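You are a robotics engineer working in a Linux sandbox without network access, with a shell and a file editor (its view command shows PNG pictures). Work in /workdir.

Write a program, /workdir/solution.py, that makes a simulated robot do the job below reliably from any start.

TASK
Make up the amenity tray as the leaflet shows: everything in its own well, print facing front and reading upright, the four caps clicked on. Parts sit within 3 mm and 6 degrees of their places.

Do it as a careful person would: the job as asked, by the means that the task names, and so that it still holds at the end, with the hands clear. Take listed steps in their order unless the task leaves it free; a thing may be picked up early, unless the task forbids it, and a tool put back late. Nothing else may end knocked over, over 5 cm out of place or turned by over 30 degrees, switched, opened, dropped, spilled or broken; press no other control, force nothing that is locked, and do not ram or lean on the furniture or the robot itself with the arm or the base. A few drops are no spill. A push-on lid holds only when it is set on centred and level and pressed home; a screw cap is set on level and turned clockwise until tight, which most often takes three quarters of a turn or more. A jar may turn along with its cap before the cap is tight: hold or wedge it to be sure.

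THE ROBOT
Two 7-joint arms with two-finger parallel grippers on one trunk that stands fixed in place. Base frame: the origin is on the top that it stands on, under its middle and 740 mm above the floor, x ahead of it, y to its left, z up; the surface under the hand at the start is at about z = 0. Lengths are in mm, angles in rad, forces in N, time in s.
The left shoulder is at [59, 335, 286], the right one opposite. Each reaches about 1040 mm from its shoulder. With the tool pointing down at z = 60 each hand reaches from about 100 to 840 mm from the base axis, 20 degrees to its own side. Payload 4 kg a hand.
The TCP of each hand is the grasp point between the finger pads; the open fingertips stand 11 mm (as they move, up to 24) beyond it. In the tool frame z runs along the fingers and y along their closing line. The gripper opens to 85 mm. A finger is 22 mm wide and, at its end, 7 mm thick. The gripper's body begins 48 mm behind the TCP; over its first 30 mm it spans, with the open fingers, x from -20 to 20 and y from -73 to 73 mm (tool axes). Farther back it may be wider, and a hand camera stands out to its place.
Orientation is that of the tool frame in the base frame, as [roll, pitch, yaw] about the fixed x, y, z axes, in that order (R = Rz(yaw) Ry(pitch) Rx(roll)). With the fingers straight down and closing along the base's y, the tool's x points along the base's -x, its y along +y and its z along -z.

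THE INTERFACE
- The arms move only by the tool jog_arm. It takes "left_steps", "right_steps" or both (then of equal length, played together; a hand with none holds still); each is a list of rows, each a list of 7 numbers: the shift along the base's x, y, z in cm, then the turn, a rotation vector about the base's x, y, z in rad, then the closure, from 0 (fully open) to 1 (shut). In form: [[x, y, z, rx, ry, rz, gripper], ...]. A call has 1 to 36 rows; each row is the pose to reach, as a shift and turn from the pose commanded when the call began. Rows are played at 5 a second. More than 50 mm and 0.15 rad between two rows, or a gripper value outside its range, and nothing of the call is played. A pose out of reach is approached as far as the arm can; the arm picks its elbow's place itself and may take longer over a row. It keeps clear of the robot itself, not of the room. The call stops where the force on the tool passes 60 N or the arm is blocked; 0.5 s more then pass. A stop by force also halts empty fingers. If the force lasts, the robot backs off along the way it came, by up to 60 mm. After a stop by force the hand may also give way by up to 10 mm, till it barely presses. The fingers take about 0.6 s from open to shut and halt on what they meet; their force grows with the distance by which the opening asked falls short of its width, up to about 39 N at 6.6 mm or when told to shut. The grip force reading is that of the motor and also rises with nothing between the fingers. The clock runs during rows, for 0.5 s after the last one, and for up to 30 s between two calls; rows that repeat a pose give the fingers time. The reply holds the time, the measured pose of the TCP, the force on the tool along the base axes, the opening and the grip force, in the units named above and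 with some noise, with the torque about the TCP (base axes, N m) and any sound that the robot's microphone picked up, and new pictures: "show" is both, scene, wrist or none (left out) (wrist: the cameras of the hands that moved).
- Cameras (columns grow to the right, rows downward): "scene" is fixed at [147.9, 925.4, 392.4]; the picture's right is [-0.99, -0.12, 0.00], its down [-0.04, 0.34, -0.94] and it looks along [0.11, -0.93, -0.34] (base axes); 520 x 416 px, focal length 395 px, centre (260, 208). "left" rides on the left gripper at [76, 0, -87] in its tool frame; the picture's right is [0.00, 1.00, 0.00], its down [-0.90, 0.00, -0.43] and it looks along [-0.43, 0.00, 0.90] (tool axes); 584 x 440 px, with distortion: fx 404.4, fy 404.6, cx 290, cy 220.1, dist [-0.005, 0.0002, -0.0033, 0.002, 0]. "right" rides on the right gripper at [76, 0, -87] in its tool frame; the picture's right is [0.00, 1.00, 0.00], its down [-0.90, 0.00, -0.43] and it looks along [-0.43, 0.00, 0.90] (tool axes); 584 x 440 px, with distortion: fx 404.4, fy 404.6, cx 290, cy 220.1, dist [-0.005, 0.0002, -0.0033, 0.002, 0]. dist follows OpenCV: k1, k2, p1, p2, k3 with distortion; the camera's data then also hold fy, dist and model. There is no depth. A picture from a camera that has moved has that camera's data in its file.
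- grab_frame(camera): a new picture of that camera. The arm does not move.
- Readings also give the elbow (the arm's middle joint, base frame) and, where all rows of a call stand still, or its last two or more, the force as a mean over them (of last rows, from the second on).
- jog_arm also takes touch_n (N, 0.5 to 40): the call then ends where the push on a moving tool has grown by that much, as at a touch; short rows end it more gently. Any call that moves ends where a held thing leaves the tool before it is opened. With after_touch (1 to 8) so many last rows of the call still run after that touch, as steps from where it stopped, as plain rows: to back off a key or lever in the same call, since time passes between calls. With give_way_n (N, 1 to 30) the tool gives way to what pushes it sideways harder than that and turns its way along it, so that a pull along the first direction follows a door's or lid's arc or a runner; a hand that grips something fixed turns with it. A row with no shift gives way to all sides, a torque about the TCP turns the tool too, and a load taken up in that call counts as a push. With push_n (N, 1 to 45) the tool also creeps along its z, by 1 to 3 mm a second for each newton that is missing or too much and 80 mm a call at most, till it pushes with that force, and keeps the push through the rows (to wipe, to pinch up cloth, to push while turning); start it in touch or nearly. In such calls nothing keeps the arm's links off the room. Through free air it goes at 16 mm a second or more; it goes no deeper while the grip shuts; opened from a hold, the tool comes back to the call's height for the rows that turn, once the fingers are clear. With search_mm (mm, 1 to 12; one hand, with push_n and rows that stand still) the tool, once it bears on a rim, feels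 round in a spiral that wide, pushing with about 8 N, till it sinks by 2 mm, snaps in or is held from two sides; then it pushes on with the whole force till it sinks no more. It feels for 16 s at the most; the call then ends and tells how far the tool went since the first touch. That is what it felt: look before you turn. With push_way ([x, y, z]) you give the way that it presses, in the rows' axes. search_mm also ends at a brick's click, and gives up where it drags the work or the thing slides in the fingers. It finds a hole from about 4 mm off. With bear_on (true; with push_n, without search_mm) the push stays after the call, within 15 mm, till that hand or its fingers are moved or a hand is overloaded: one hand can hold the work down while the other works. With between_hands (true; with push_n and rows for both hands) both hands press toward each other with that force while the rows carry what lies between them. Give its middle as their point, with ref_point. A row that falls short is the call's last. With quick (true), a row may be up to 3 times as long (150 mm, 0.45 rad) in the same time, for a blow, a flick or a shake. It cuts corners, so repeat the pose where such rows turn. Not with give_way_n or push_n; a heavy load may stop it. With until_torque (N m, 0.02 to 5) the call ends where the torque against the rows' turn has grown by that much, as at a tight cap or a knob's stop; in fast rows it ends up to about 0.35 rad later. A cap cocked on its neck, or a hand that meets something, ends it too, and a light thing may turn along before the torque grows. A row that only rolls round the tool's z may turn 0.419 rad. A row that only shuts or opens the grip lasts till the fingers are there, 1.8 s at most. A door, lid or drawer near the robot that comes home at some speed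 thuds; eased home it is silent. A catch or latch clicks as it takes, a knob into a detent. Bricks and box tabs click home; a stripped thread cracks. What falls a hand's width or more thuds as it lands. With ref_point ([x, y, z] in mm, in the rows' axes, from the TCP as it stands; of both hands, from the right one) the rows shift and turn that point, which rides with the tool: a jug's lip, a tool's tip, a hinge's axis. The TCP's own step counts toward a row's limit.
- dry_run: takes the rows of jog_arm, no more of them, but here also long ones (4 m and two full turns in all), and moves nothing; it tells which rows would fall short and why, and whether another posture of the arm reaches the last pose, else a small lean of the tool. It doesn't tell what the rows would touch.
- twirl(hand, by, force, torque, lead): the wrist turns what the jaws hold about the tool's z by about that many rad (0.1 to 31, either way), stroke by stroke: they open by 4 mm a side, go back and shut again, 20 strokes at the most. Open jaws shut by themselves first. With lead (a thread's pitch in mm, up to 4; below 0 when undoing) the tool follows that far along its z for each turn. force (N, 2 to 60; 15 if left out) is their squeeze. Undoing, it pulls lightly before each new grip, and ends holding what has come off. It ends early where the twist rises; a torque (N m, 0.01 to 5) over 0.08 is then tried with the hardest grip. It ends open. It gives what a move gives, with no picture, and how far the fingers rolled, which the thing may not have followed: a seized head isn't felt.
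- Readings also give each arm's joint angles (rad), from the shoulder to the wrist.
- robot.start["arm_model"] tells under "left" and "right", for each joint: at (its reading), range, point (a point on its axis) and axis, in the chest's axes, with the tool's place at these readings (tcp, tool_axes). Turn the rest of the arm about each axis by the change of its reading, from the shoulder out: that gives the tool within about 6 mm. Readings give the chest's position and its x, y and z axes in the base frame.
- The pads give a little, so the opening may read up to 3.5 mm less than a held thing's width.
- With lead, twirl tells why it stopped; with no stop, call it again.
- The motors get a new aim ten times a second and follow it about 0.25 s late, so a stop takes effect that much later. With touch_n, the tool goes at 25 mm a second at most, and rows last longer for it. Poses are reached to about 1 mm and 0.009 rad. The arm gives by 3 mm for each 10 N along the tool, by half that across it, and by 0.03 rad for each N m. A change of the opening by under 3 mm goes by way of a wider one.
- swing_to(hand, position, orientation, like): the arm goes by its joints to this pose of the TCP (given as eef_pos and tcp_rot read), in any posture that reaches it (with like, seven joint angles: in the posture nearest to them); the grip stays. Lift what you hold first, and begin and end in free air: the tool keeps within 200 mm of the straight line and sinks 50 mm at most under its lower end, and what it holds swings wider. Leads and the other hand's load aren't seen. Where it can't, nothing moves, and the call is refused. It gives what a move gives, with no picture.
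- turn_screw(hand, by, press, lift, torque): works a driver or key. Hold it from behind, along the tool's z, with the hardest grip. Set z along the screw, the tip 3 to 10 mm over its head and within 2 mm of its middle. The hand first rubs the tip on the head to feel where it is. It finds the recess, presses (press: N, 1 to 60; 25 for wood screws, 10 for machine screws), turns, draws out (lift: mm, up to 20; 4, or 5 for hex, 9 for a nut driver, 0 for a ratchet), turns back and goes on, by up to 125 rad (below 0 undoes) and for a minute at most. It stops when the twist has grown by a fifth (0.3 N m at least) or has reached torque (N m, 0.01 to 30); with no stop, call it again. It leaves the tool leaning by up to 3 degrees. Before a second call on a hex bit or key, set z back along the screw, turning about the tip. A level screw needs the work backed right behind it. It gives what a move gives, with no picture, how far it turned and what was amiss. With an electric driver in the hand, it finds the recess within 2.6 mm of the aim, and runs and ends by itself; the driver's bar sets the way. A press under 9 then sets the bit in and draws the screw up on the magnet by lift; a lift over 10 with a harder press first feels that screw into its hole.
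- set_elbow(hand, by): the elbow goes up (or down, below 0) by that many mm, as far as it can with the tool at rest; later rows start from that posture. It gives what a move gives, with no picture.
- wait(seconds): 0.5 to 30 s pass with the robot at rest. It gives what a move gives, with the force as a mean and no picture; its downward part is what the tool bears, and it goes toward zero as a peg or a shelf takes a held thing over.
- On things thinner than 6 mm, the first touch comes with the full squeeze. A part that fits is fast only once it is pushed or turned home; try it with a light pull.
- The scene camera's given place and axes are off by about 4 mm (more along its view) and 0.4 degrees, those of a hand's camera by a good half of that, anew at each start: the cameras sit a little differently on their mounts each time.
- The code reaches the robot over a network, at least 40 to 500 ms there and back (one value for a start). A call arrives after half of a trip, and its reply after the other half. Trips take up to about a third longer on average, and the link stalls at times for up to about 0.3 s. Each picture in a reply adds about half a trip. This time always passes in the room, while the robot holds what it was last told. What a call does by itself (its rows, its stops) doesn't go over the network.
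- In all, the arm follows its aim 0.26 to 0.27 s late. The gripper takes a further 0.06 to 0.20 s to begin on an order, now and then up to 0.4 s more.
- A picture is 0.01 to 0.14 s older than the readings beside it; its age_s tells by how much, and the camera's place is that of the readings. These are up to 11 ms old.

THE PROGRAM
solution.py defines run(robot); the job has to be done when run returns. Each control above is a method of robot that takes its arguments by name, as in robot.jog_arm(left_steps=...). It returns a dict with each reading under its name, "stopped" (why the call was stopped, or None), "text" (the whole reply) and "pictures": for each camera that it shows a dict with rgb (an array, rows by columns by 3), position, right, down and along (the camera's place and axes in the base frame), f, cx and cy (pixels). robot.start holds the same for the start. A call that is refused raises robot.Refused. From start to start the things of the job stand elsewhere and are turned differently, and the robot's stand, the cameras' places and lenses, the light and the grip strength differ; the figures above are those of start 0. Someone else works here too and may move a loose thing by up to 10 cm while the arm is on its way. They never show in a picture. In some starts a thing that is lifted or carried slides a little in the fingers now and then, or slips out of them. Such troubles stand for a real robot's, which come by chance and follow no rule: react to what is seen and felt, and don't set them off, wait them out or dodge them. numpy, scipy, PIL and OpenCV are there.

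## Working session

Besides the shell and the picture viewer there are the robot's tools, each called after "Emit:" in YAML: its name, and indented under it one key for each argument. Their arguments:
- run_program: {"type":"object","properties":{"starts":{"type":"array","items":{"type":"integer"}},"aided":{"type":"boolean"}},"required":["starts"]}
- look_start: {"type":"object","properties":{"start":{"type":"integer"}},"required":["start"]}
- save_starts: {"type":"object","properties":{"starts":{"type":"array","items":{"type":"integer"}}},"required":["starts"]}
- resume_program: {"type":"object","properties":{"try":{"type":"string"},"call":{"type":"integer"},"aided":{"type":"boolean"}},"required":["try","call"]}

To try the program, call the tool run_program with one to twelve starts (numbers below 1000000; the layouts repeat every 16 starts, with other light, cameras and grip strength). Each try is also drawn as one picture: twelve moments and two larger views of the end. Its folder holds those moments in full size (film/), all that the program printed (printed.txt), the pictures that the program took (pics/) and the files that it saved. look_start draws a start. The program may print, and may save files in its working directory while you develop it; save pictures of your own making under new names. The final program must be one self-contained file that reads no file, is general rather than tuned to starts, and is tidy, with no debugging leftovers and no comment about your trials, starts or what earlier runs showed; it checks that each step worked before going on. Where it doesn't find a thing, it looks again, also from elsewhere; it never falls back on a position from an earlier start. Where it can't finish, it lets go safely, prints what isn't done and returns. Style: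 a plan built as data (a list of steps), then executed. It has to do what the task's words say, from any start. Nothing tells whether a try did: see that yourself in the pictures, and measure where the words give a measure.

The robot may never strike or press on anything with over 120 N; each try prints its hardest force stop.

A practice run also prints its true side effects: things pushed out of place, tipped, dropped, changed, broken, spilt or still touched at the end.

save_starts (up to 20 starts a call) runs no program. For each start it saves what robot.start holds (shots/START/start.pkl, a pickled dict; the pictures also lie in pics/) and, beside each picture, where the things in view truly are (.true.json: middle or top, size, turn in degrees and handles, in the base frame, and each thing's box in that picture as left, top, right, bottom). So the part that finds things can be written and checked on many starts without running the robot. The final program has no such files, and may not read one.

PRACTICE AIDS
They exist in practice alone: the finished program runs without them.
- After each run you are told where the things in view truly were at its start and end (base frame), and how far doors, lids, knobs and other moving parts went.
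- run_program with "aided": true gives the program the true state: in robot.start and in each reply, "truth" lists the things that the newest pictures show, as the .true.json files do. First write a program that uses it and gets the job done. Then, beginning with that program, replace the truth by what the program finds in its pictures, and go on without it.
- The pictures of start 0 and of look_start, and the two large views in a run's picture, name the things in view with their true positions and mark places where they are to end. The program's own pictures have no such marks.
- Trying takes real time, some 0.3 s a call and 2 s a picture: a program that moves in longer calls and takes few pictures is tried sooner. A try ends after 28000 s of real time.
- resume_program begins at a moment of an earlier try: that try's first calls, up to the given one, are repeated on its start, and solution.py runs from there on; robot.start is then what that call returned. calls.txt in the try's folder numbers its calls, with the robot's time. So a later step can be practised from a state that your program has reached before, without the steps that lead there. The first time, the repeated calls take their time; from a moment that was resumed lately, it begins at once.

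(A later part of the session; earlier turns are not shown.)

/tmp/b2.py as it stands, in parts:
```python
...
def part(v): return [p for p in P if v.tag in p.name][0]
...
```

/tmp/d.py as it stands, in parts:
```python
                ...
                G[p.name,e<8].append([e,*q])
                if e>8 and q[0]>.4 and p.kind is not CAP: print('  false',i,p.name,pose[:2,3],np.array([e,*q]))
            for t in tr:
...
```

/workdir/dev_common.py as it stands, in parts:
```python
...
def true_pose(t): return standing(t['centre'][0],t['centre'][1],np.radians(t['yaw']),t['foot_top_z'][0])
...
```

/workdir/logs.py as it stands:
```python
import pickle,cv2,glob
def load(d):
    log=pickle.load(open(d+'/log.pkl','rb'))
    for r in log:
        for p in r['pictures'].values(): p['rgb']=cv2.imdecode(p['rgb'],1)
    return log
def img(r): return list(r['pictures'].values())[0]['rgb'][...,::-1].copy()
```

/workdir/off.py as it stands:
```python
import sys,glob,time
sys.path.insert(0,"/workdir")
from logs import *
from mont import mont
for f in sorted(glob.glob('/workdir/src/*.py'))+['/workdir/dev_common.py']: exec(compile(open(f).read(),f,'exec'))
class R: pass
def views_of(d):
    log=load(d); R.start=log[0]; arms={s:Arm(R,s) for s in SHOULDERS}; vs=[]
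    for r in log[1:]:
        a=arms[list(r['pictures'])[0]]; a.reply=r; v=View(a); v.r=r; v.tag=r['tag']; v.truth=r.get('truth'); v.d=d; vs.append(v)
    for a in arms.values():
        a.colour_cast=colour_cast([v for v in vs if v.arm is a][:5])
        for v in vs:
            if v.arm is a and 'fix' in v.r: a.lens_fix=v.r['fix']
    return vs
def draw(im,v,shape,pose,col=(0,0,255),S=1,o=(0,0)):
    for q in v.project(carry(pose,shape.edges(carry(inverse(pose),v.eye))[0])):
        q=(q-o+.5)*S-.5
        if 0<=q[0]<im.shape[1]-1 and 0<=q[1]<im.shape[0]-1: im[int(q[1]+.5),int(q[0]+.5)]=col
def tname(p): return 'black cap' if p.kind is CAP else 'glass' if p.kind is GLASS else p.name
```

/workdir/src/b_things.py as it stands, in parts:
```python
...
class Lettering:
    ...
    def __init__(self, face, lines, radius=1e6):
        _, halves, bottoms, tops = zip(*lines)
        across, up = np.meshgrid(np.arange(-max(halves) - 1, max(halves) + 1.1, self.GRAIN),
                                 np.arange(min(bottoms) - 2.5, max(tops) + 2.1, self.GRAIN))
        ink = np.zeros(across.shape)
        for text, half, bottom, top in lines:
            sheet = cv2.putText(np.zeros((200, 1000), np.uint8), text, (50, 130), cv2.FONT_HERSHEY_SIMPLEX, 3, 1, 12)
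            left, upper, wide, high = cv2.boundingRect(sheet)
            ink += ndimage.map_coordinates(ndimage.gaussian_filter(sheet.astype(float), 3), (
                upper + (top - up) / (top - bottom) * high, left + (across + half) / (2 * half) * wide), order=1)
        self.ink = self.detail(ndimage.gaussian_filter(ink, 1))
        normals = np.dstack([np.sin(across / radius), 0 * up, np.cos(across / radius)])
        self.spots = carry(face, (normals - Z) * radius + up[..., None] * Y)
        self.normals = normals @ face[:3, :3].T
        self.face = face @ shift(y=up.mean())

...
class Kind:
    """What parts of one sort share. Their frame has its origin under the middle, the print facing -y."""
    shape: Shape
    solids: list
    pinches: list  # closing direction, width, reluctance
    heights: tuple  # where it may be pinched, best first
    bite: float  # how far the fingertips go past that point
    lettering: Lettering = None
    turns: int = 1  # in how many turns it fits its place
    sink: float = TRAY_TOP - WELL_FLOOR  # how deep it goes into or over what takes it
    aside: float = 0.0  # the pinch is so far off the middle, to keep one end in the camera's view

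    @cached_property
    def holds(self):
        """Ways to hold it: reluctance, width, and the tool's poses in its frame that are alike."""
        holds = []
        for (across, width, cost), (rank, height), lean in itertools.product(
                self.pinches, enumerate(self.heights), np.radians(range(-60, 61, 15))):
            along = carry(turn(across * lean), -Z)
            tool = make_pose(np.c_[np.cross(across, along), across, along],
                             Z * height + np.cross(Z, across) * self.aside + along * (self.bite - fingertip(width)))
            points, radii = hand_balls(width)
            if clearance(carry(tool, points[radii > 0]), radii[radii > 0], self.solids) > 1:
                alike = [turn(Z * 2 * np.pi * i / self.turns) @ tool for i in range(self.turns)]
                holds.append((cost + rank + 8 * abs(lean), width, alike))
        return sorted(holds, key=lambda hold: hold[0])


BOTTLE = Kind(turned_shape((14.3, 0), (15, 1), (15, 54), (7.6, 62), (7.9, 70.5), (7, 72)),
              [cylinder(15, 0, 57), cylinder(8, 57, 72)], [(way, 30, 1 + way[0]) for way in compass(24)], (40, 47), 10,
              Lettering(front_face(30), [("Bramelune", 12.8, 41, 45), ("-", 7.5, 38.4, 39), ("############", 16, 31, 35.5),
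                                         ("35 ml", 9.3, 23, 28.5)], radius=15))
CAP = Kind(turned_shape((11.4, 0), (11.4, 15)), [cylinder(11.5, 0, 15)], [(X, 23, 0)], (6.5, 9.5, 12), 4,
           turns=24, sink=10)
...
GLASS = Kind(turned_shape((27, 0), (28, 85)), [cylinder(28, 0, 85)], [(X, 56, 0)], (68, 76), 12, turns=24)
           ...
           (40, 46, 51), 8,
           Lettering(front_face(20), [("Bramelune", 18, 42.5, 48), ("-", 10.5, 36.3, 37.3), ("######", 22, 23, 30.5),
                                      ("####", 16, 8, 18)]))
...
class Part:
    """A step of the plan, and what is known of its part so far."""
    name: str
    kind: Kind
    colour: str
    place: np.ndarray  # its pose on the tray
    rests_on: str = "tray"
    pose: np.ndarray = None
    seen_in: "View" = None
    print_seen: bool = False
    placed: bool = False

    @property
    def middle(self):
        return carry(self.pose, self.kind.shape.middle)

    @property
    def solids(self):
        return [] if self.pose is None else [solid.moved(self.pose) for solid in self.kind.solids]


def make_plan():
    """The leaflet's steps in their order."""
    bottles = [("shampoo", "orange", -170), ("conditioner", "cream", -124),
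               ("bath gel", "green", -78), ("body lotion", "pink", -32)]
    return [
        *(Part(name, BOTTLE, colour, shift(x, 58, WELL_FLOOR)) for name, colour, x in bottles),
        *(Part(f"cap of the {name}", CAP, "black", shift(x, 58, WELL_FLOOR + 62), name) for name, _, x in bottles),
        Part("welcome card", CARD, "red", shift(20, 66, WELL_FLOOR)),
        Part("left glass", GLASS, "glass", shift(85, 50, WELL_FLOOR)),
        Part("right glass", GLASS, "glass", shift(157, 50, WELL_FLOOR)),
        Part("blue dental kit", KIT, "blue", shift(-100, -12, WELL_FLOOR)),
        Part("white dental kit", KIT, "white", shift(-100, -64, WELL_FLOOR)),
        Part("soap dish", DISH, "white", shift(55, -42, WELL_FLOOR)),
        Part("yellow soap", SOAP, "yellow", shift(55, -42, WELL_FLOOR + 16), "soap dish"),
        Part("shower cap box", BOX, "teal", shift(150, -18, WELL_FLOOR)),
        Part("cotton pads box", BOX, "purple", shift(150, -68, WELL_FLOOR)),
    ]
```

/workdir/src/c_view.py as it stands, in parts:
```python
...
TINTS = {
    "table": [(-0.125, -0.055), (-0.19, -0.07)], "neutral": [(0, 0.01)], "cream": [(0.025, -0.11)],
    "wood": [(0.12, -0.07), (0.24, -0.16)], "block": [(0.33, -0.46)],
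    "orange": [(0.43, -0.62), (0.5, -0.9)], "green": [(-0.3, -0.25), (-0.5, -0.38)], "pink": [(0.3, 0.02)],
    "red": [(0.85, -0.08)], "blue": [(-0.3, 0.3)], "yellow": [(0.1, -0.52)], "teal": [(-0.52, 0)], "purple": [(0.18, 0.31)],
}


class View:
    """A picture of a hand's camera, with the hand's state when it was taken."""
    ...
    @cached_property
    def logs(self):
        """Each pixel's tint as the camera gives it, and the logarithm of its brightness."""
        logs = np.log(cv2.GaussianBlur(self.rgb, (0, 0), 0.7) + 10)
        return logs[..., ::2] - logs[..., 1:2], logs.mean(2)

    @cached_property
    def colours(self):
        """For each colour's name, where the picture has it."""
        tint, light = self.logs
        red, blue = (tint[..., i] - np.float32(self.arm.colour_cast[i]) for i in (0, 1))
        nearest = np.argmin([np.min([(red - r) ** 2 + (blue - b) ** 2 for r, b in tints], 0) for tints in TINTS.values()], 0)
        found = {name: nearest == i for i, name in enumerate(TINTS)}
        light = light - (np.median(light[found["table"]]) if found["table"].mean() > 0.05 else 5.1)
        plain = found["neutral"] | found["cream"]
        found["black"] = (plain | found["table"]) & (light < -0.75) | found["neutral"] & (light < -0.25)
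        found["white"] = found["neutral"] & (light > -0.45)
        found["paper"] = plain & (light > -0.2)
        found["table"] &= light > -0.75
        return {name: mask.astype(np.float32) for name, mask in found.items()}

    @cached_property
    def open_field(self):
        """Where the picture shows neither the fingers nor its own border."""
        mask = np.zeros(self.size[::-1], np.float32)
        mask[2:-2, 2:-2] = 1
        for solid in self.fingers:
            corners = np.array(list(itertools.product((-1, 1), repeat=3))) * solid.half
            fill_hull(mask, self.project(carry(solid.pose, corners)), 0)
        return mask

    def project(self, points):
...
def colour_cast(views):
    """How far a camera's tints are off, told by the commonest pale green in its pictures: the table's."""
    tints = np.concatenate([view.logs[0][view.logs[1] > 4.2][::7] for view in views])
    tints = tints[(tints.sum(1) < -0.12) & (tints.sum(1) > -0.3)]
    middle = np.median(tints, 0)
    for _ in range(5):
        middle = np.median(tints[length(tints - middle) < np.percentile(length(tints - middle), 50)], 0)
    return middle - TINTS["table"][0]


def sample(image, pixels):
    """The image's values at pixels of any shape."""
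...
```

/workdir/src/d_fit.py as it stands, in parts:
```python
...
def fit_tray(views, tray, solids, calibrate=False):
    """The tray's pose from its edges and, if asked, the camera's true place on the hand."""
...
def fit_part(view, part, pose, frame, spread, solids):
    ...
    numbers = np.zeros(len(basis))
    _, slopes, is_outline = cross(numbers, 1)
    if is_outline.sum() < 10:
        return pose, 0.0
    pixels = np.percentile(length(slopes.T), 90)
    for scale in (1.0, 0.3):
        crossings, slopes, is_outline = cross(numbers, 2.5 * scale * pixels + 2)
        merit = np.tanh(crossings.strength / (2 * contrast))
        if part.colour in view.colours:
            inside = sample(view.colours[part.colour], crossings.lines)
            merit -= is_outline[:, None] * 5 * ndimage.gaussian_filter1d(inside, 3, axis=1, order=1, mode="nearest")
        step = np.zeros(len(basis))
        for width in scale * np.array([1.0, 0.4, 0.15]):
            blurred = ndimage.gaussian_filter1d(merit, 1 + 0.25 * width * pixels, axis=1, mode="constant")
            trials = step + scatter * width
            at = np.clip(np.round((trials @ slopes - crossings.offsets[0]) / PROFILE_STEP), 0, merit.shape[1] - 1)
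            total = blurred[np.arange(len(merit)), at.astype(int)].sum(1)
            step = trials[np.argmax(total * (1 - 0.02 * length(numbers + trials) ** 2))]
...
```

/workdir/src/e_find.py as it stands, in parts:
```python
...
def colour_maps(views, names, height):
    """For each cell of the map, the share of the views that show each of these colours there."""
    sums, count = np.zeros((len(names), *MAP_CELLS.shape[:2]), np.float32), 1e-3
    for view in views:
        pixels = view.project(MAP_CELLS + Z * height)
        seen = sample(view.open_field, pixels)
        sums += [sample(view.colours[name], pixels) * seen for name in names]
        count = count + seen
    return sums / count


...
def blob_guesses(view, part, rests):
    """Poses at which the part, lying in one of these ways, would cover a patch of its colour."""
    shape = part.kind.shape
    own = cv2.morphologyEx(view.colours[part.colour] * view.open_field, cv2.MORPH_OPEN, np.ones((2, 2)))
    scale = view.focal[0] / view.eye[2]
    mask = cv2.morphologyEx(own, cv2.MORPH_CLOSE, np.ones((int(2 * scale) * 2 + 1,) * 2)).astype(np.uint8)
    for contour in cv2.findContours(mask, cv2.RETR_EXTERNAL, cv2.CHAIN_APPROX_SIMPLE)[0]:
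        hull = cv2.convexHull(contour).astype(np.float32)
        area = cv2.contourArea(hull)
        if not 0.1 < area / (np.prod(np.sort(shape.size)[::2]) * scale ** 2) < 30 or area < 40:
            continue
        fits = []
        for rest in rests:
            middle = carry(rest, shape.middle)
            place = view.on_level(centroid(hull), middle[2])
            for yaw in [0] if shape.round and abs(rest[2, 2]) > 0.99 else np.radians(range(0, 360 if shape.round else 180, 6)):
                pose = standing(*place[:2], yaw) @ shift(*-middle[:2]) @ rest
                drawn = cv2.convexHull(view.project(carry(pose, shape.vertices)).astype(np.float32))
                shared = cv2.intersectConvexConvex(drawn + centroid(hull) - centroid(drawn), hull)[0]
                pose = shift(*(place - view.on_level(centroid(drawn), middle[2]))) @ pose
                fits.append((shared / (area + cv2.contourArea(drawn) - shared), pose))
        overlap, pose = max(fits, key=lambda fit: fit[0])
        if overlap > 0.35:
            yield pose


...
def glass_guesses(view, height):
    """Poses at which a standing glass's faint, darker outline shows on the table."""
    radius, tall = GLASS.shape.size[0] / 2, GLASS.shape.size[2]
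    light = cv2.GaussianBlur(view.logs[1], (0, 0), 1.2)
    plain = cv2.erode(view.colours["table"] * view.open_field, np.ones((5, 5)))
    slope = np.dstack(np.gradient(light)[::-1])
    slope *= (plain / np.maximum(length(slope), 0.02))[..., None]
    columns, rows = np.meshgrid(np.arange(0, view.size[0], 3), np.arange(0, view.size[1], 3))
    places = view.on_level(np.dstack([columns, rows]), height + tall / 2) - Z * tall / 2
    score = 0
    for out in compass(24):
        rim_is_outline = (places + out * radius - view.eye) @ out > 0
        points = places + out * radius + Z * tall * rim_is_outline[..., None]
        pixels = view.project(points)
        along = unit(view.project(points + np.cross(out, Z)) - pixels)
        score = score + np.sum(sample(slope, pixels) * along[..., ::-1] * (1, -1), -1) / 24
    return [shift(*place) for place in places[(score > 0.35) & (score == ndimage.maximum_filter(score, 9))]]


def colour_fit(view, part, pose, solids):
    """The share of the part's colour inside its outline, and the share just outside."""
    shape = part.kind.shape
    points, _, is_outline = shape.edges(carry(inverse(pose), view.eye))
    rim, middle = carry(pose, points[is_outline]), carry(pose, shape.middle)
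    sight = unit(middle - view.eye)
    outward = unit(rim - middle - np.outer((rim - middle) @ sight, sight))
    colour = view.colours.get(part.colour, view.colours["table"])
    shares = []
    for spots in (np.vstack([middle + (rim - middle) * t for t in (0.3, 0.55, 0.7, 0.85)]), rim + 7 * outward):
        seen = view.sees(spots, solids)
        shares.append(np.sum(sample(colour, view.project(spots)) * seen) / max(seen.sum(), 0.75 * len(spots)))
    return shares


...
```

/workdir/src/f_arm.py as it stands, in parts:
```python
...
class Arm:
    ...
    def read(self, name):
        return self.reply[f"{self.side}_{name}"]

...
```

View /workdir/v/m.png

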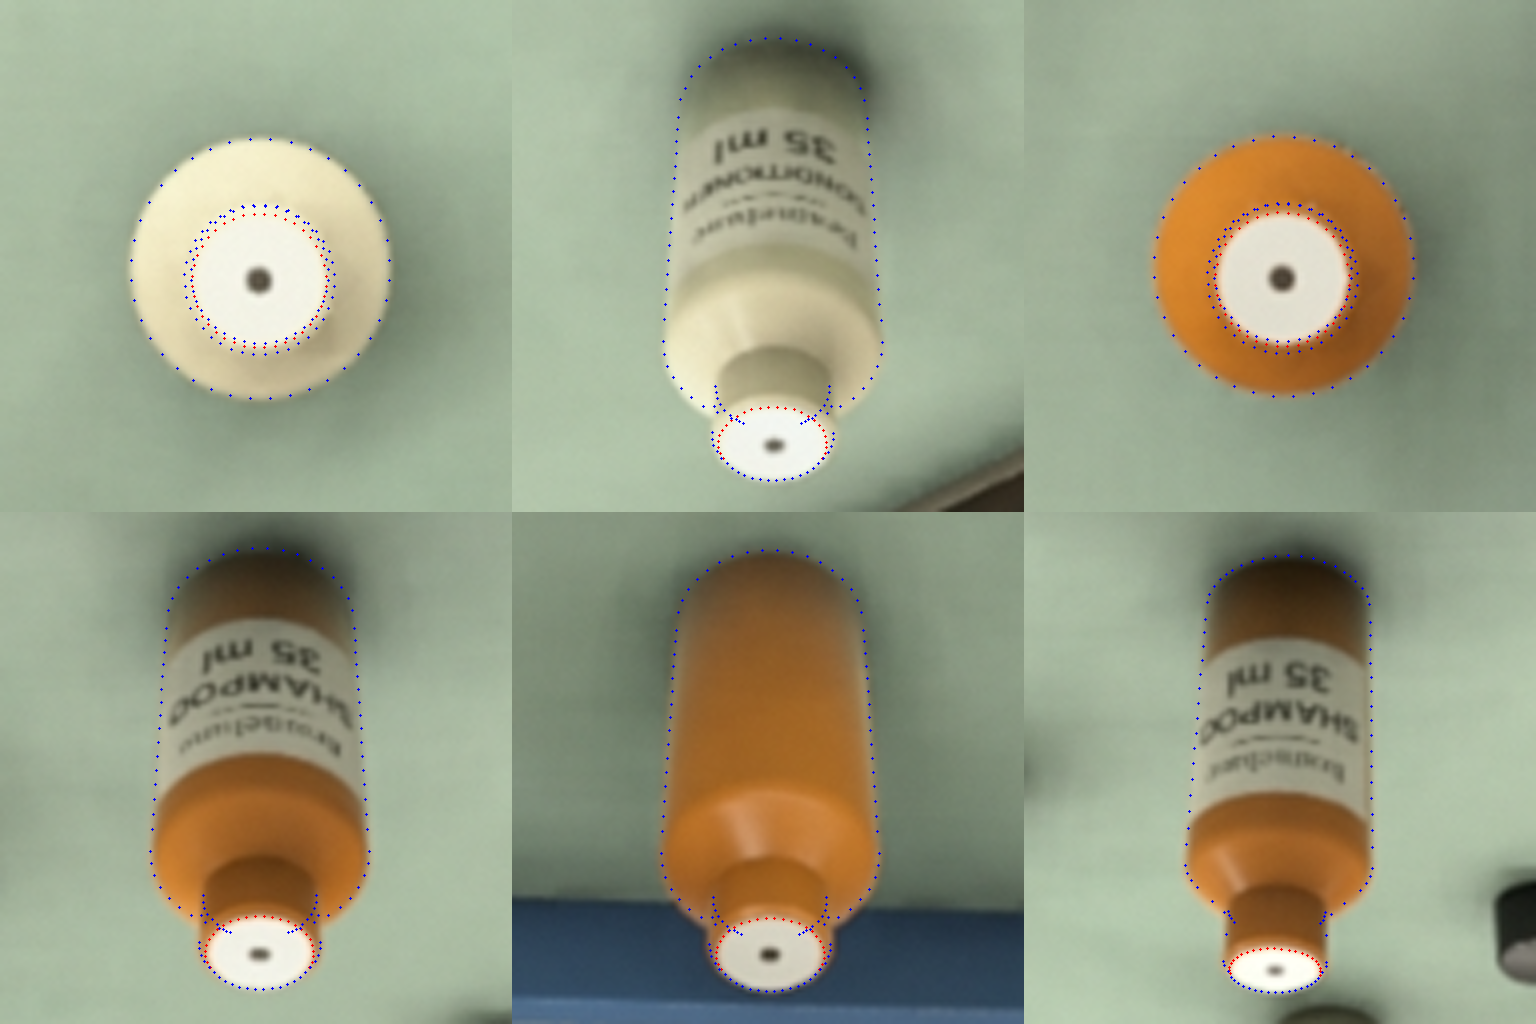

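```bash
cd /workdir && python3 - <<'E'
def sub(f,*pairs):
    s=open(f).read()
    for a,b in zip(pairs[::2],pairs[1::2]):
        assert s.count(a)==1,(f,a,s.count(a))
        s=s.replace(a,b)
    open(f,'w').write(s)
open('ed.py','w').write('''def sub(f,*pairs):
    import glob
    f=(glob.glob('/workdir/src/'+f+'*') or [f])[0]
    s=open(f).read()
    for a,b in zip(pairs[::2],pairs[1::2]):
        assert s.count(a)==1,(f,a,s.count(a))
        s=s.replace(a,b)
    open(f,'w').write(s)
def between(f,a,b,new):
    import glob
    f=(glob.glob('/workdir/src/'+f+'*') or [f])[0]
    s=open(f).read(); assert s.count(a)==1,(f,a,s.count(a)); i=s.index(a); j=s.index(b,i+1) if b else len(s)
    open(f,'w').write(s[:i]+new+s[j:])
''')
exec(open('ed.py').read())
sub('b_','(14.3, 0), (15, 1), (15, 54), (7.6, 62), (7.9, 70.5), (7, 72)','(15, 0), (15, 54), (7, 72)',
 '''            ink += ndimage.map_coordinates(ndimage.gaussian_filter(sheet.astype(float), 3), (''','''            ink += ndimage.map_coordinates(ndimage.gaussian_filter(sheet * (0.6 if text == "-" else 1.0), 3), (''',
 '"############"','"-"','"######"','"-"','"####"','"-"',
 '''    seen_in: "View" = None
''','''    last_place: np.ndarray = None
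    in_view: bool = False
''')
between('c_','    @cached_property\n    def logs','    @cached_property\n    def open_field','''    def logs(self):
        """Each pixel's tint as the camera gives it, and the logarithm of its brightness."""
        logs = np.log(cv2.GaussianBlur(self.rgb, (0, 0), 0.7) + 10)
        return logs[..., ::2] - logs[..., 1:2], logs.mean(2)

    @cached_property
    def shades(self):
        """The number of each pixel's nearest tint, and the logarithm of its brightness over the table's."""
        tint, light = self.logs()
        red, blue = (tint[..., i] - np.float32(self.arm.colour_cast[i]) for i in (0, 1))
        nearest = np.argmin([np.min([(red - r) ** 2 + (blue - b) ** 2 for r, b in tints], 0)
                             for tints in TINTS.values()], 0).astype(np.uint8)
        return nearest, light - (np.median(light[nearest == 0]) if np.mean(nearest == 0) > 0.05 else 5.1)

    def colour(self, name):
        """Where the picture has this colour."""
        nearest, light = self.shades

        def tinted(*names):
            return np.isin(list(TINTS), names)[nearest]

        if name == "black":
            mask = tinted("neutral", "cream", "table") & (light < -0.75) | tinted("neutral") & (light < -0.25)
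        elif name in PALE:
            mask = tinted(*PALE[name][1:]) & (light > PALE[name][0])
        else:
            mask = tinted(name)
        return mask.astype(np.float32)

''')
sub('c_','''"purple": [(0.18, 0.31)],
}''','''"purple": [(0.18, 0.31)],
}
PALE = {"white": (-0.45, "neutral"), "paper": (-0.2, "neutral", "cream"), "table": (-0.75, "table")}  # least brightness''',
'np.concatenate([view.logs[0][view.logs[1] > 4.2][::7] for view in views])','np.concatenate([tint[light > 4.2][::7] for tint, light in map(View.logs, views)])')
sub('d_','''        if part.colour in view.colours:
            inside = sample(view.colours[part.colour], crossings.lines)''','''        if part.kind is not GLASS:
            inside = sample(view.colour(part.colour), crossings.lines)''')
sub('e_find','view.colours[name]','view.colour(name)','view.colours[part.colour] *','view.colour(part.colour) *','view.logs[1]','view.logs()[1]','cv2.erode(view.colours["table"]','cv2.erode(view.colour("table")',
 'view.colours.get(part.colour, view.colours["table"])','view.colour(part.colour)')
s=open('src/b_things.py').read().replace('GLASS, "glass"','GLASS, "table"'); open('src/b_things.py','w').write(s)
sub('off.py','''    return vs
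''','''        if not any('fix' in v.r for v in vs): fit_tray([v for v in vs if v.arm is a and v.tag in('calib','')],true_pose(log[0]['truth'][0]),[],True)
    return vs
''')
sub('/tmp/d.py',"if e>8 and q[0]>.4 and p.kind is not CAP:","if e>5 and q[0]>(.75 if p.kind in(GLASS,) else .45) and q[1]>.2 and (p.kind is not CAP or q[0]<.9):","e<8]","e<5]")
E
python3 /tmp/d.py; python3 /tmp/c.py | awk '$NF>0.35 || !/best/'
```

```text
runs/007_start0 [0.31 1.98 1.  ] 0.850825 [560. -16. -92.] 0.78487813 [[ -68. -752.]] [[780. 656.]] 1.9
  false 0 welcome card [ 506.07 -183.32] [6.04 0.65 0.36 0.  ]
  false 4 welcome card [ 504.71 -168.08] [20.93  0.67  0.75  0.  ]
  false 7 body lotion [515.79 155.25] [10.65  0.58  0.47  0.  ]
  miss 7 body lotion
  false 10 cap of the shampoo [ 122.   -531.67] [815.55   0.63   0.26   0.02]
0.27 per view
runs/007_start10 [-0.55  1.92  1.  ] 0.8584257 [ 552. -272.  -90.] 0.7666109 [[ -68. -948.]] [[784. 452.]] 1.9
  false 4 yellow soap [ 386.83 -570.59] [13.    0.65  0.81  0.02]
  false 6 welcome card [ 485.69 -244.88] [6.16 0.56 0.77 0.  ]
  miss 7 welcome card
  false 10 soap dish [ 205.84 -377.51] [151.21   0.54   0.29   0.13]
0.29 per view
runs/007_start12 [1.98 1.03 1.  ] 0.866659 [544. 204. -88.] 0.82649696 [[ -68. -548.]] [[780. 852.]] 1.9
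  false 0 cap of the shampoo [ 338.2  -150.52] [626.17   0.63   0.37   0.1 ]
  miss 0 welcome card
  false 1 left glass [434.96 506.9 ] [644.25   0.75   0.4    0.91]
  false 3 cotton pads box [ 316.14 -128.53] [22.47  0.47  0.73  0.  ]
  false 7 cap of the shampoo [411.45 376.58] [216.45   0.57   0.55   0.  ]
0.30 per view
runs/007_start15 [ 2.  0. -0.] 0.7975719 [ 488. -188.  -88.] 0.7463134 [[-100. -900.]] [[732. 504.]] 1.8
  false 4 cap of the shampoo [ 140.52 -531.4 ] [671.34   0.62   0.32   0.03]
  false 8 cap of the shampoo [ 557.09 -456.21] [644.41   0.84   0.8    0.12]
  false 10 cap of the shampoo [ 137.8  -542.08] [682.15   0.53   0.66   0.17]
  false 11 soap dish [ 192.44 -360.54] [358.53   0.84   0.32   0.05]
0.28 per view
runs/007_start7 [-1.03  0.96 -0.5 ] 0.8452649 [ 560. -244.  -90.] 0.771576 [[ -68. -852.]] [[780. 552.]] 2.1
  false 0 welcome card [ 509.41 -185.05] [5.51 0.71 0.43 0.01]
  false 7 bath gel [497.92 -38.33] [14.68  0.57  0.5   0.09]
  miss 7 bath gel
  false 9 left glass [ 468.18 -455.03] [118.99   0.77   0.4    1.  ]
  false 10 soap dish [ 299.9  -532.41] [13.44  0.68  0.75  0.  ]
  false 15 bath gel [496.59 -39.63] [13.03  0.57  0.52  0.09]
  miss 15 bath gel
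0.31 per view
bath gel 0 2 [13.03  0.57  0.5   0.09] [13.86  0.57  0.51  0.09] [14.68  0.57  0.52  0.09]
bath gel 1 13 [0.5  0.76 0.6  0.  ] [1.24 0.87 0.68 0.  ] [2.05 0.95 0.8  0.  ]
blue dental kit 1 7 [0.12 0.98 0.84 0.  ] [1.69 1.   0.86 0.  ] [2.31 1.   0.88 0.  ]
body lotion 0 1 [10.65  0.58  0.47  0.  ] [10.65  0.58  0.47  0.  ] [10.65  0.58  0.47  0.  ]
body lotion 1 9 [0.48 0.76 0.47 0.  ] [0.99 0.86 0.58 0.  ] [1.49 0.95 0.73 0.  ]
cap of the shampoo 0 21 [56.13  0.35  0.    0.  ] [505.18   0.63   0.55   0.03] [815.55   1.     1.     0.18]
cap of the shampoo 1 39 [0.16 1.   0.62 0.  ] [1.06 1.   0.98 0.  ] [2.77 1.   1.   0.  ]
conditioner 0 12 [115.88   0.34   0.02   0.  ] [308.54   0.7    0.07   0.01] [511.37   0.99   0.2    0.09]
conditioner 1 8 [0.43 0.82 0.75 0.  ] [1.15 0.91 0.81 0.  ] [1.61 0.97 0.88 0.  ]
cotton pads box 0 2 [6.06 0.4  0.73 0.  ] [14.26  0.44  0.86  0.03] [22.47  0.47  0.99  0.05]
cotton pads box 1 9 [0.13 0.68 0.76 0.  ] [1.48 0.97 0.92 0.  ] [2.59 1.   1.   0.  ]
left glass 0 119 [88.19  0.26  0.07  0.5 ] [535.86   0.51   0.47   0.9 ] [993.45   0.77   0.89   1.  ]
left glass 1 16 [0.57 0.99 0.89 0.79] [1.77 1.   1.   1.  ] [2.84 1.   1.   1.  ]
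shampoo 1 8 [0.47 0.86 0.4  0.  ] [0.79 0.94 0.53 0.  ] [2.   0.99 0.65 0.  ]
shower cap box 1 8 [0.91 0.83 0.67 0.  ] [1.48 0.95 0.95 0.  ] [2.56 1.   1.   0.  ]
soap dish 0 7 [13.44  0.23  0.29  0.  ] [358.53   0.42   0.6    0.11] [682.5    0.84   0.75   0.31]
soap dish 1 8 [0.66 0.53 0.89 0.  ] [1.33 0.72 0.95 0.  ] [2.07 0.93 1.   0.  ]
welcome card 0 4 [5.51 0.56 0.36 0.  ] [6.1  0.66 0.59 0.  ] [20.93  0.71  0.77  0.01]
welcome card 1 14 [0.42 0.6  0.22 0.  ] [1.47 0.77 0.69 0.  ] [4.62 0.96 0.91 0.02]
white dental kit 0 8 [262.08   0.02   0.     0.  ] [538.53   0.26   0.53   0.13] [708.11   0.32   0.79   0.29]
white dental kit 1 8 [0.32 0.54 0.61 0.  ] [0.86 0.86 0.98 0.  ] [1.39 1.   1.   0.03]
yellow soap 0 3 [12.05  0.27  0.14  0.  ] [13.    0.29  0.78  0.02] [336.29   0.65   0.81   0.03]
yellow soap 1 10 [0.53 0.56 1.   0.  ] [1.27 0.93 1.   0.  ] [2.52 1.   1.   0.  ]
006_start2 0 bath gel dist 405 slant 45 az 72 best 10.0 0.47
006_start2 7 conditioner dist 351 slant 30 az 56 best 4.5 0.71
006_start2 7 body lotion dist 394 slant 39 az 0 best -1.0 0.59
006_start2 8 shampoo dist 197 slant 22 az 0 best -2.0 0.79
006_start2 11 shampoo dist 198 slant 22 az 0 best -3.0 0.82
006_start2 19 conditioner dist 220 slant 34 az 81 best 32.0 0.41
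006_start2 20 body lotion dist 197 slant 23 az 60 best 40.0 0.47
006_start2 23 conditioner dist 243 slant 42 az 75 best 36.0 0.48
006_start2 23 bath gel dist 216 slant 33 az 69 best 20.0 0.51
006_start2 23 body lotion dist 197 slant 23 az 58 best 24.0 0.41
006_start2 35 body lotion dist 187 slant 40 az 91 best 36.0 0.40
007_start0 0 bath gel dist 536 slant 26 az -44 best 2.0 0.41
007_start0 7 body lotion dist 449 slant 48 az 46 best -2.5 0.48
007_start10 10 conditioner dist 496 slant 27 az -5 best -1.0 0.62
007_start7 3 body lotion dist 499 slant 27 az -10 best -0.5 0.59
007_start7 7 bath gel dist 382 slant 39 az -18 best -1.5 0.72
007_start7 12 bath gel dist 348 slant 29 az 35 best -3.0 0.73
007_start7 15 bath gel dist 382 slant 39 az -21 best -0.5 0.69
008_start0 3 body lotion dist 447 slant 48 az 46 best -4.0 0.45
008_start0 8 shampoo dist 276 slant 55 az -6 best -1.5 0.61
008_start0 9 shampoo dist 223 slant 45 az 59 best -1.0 0.39
008_start0 13 conditioner dist 235 slant 40 az 0 best -2.0 0.62
008_start0 14 bath gel dist 341 slant 58 az -61 best -0.5 0.59
008_start0 17 shampoo dist 235 slant 40 az 0 best -2.5 0.57
008_start0 17 conditioner dist 370 slant 61 az -41 best 1.0 0.57
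008_start0 18 shampoo dist 236 slant 40 az 90 best 36.0 0.41
008_start0 18 body lotion dist 359 slant 60 az -70 best -4.5 0.43
008_start0 19 bath gel dist 219 slant 35 az -61 best -8.0 0.63
008_start0 20 shampoo dist 233 slant 40 az -90 best -36.0 0.37
008_start0 20 bath gel dist 293 slant 52 az 4 best -2.0 0.59
blue dental kit 0 [0.51 0.68 0.72 0.72 0.73 0.73 0.75 0.75 0.76 0.77 0.78 0.79 0.8  0.8 ]
blue dental kit 1 [0.46 0.46 0.46 0.47 0.47 0.47 0.49 0.49 0.5  0.5  0.5  0.52 0.52 0.55]
shower cap box 0 [0.33 0.69 0.69 0.7 ]
shower cap box 1 []
cotton pads box 0 [0.62]
cotton pads box 1 [0.17]
white dental kit 0 [0.48 0.66 0.67 0.72 0.73 0.75 0.76 0.76 0.77 0.77 0.78 0.78]
white dental kit 1 [0.3  0.38 0.42 0.43 0.43 0.43 0.43 0.45 0.47 0.48 0.49 0.49]
welcome card 0 [0.01 0.17 0.26 0.49 0.69 0.74 0.76 0.78 0.81 0.81 0.88]
welcome card 1 [-0.]
```

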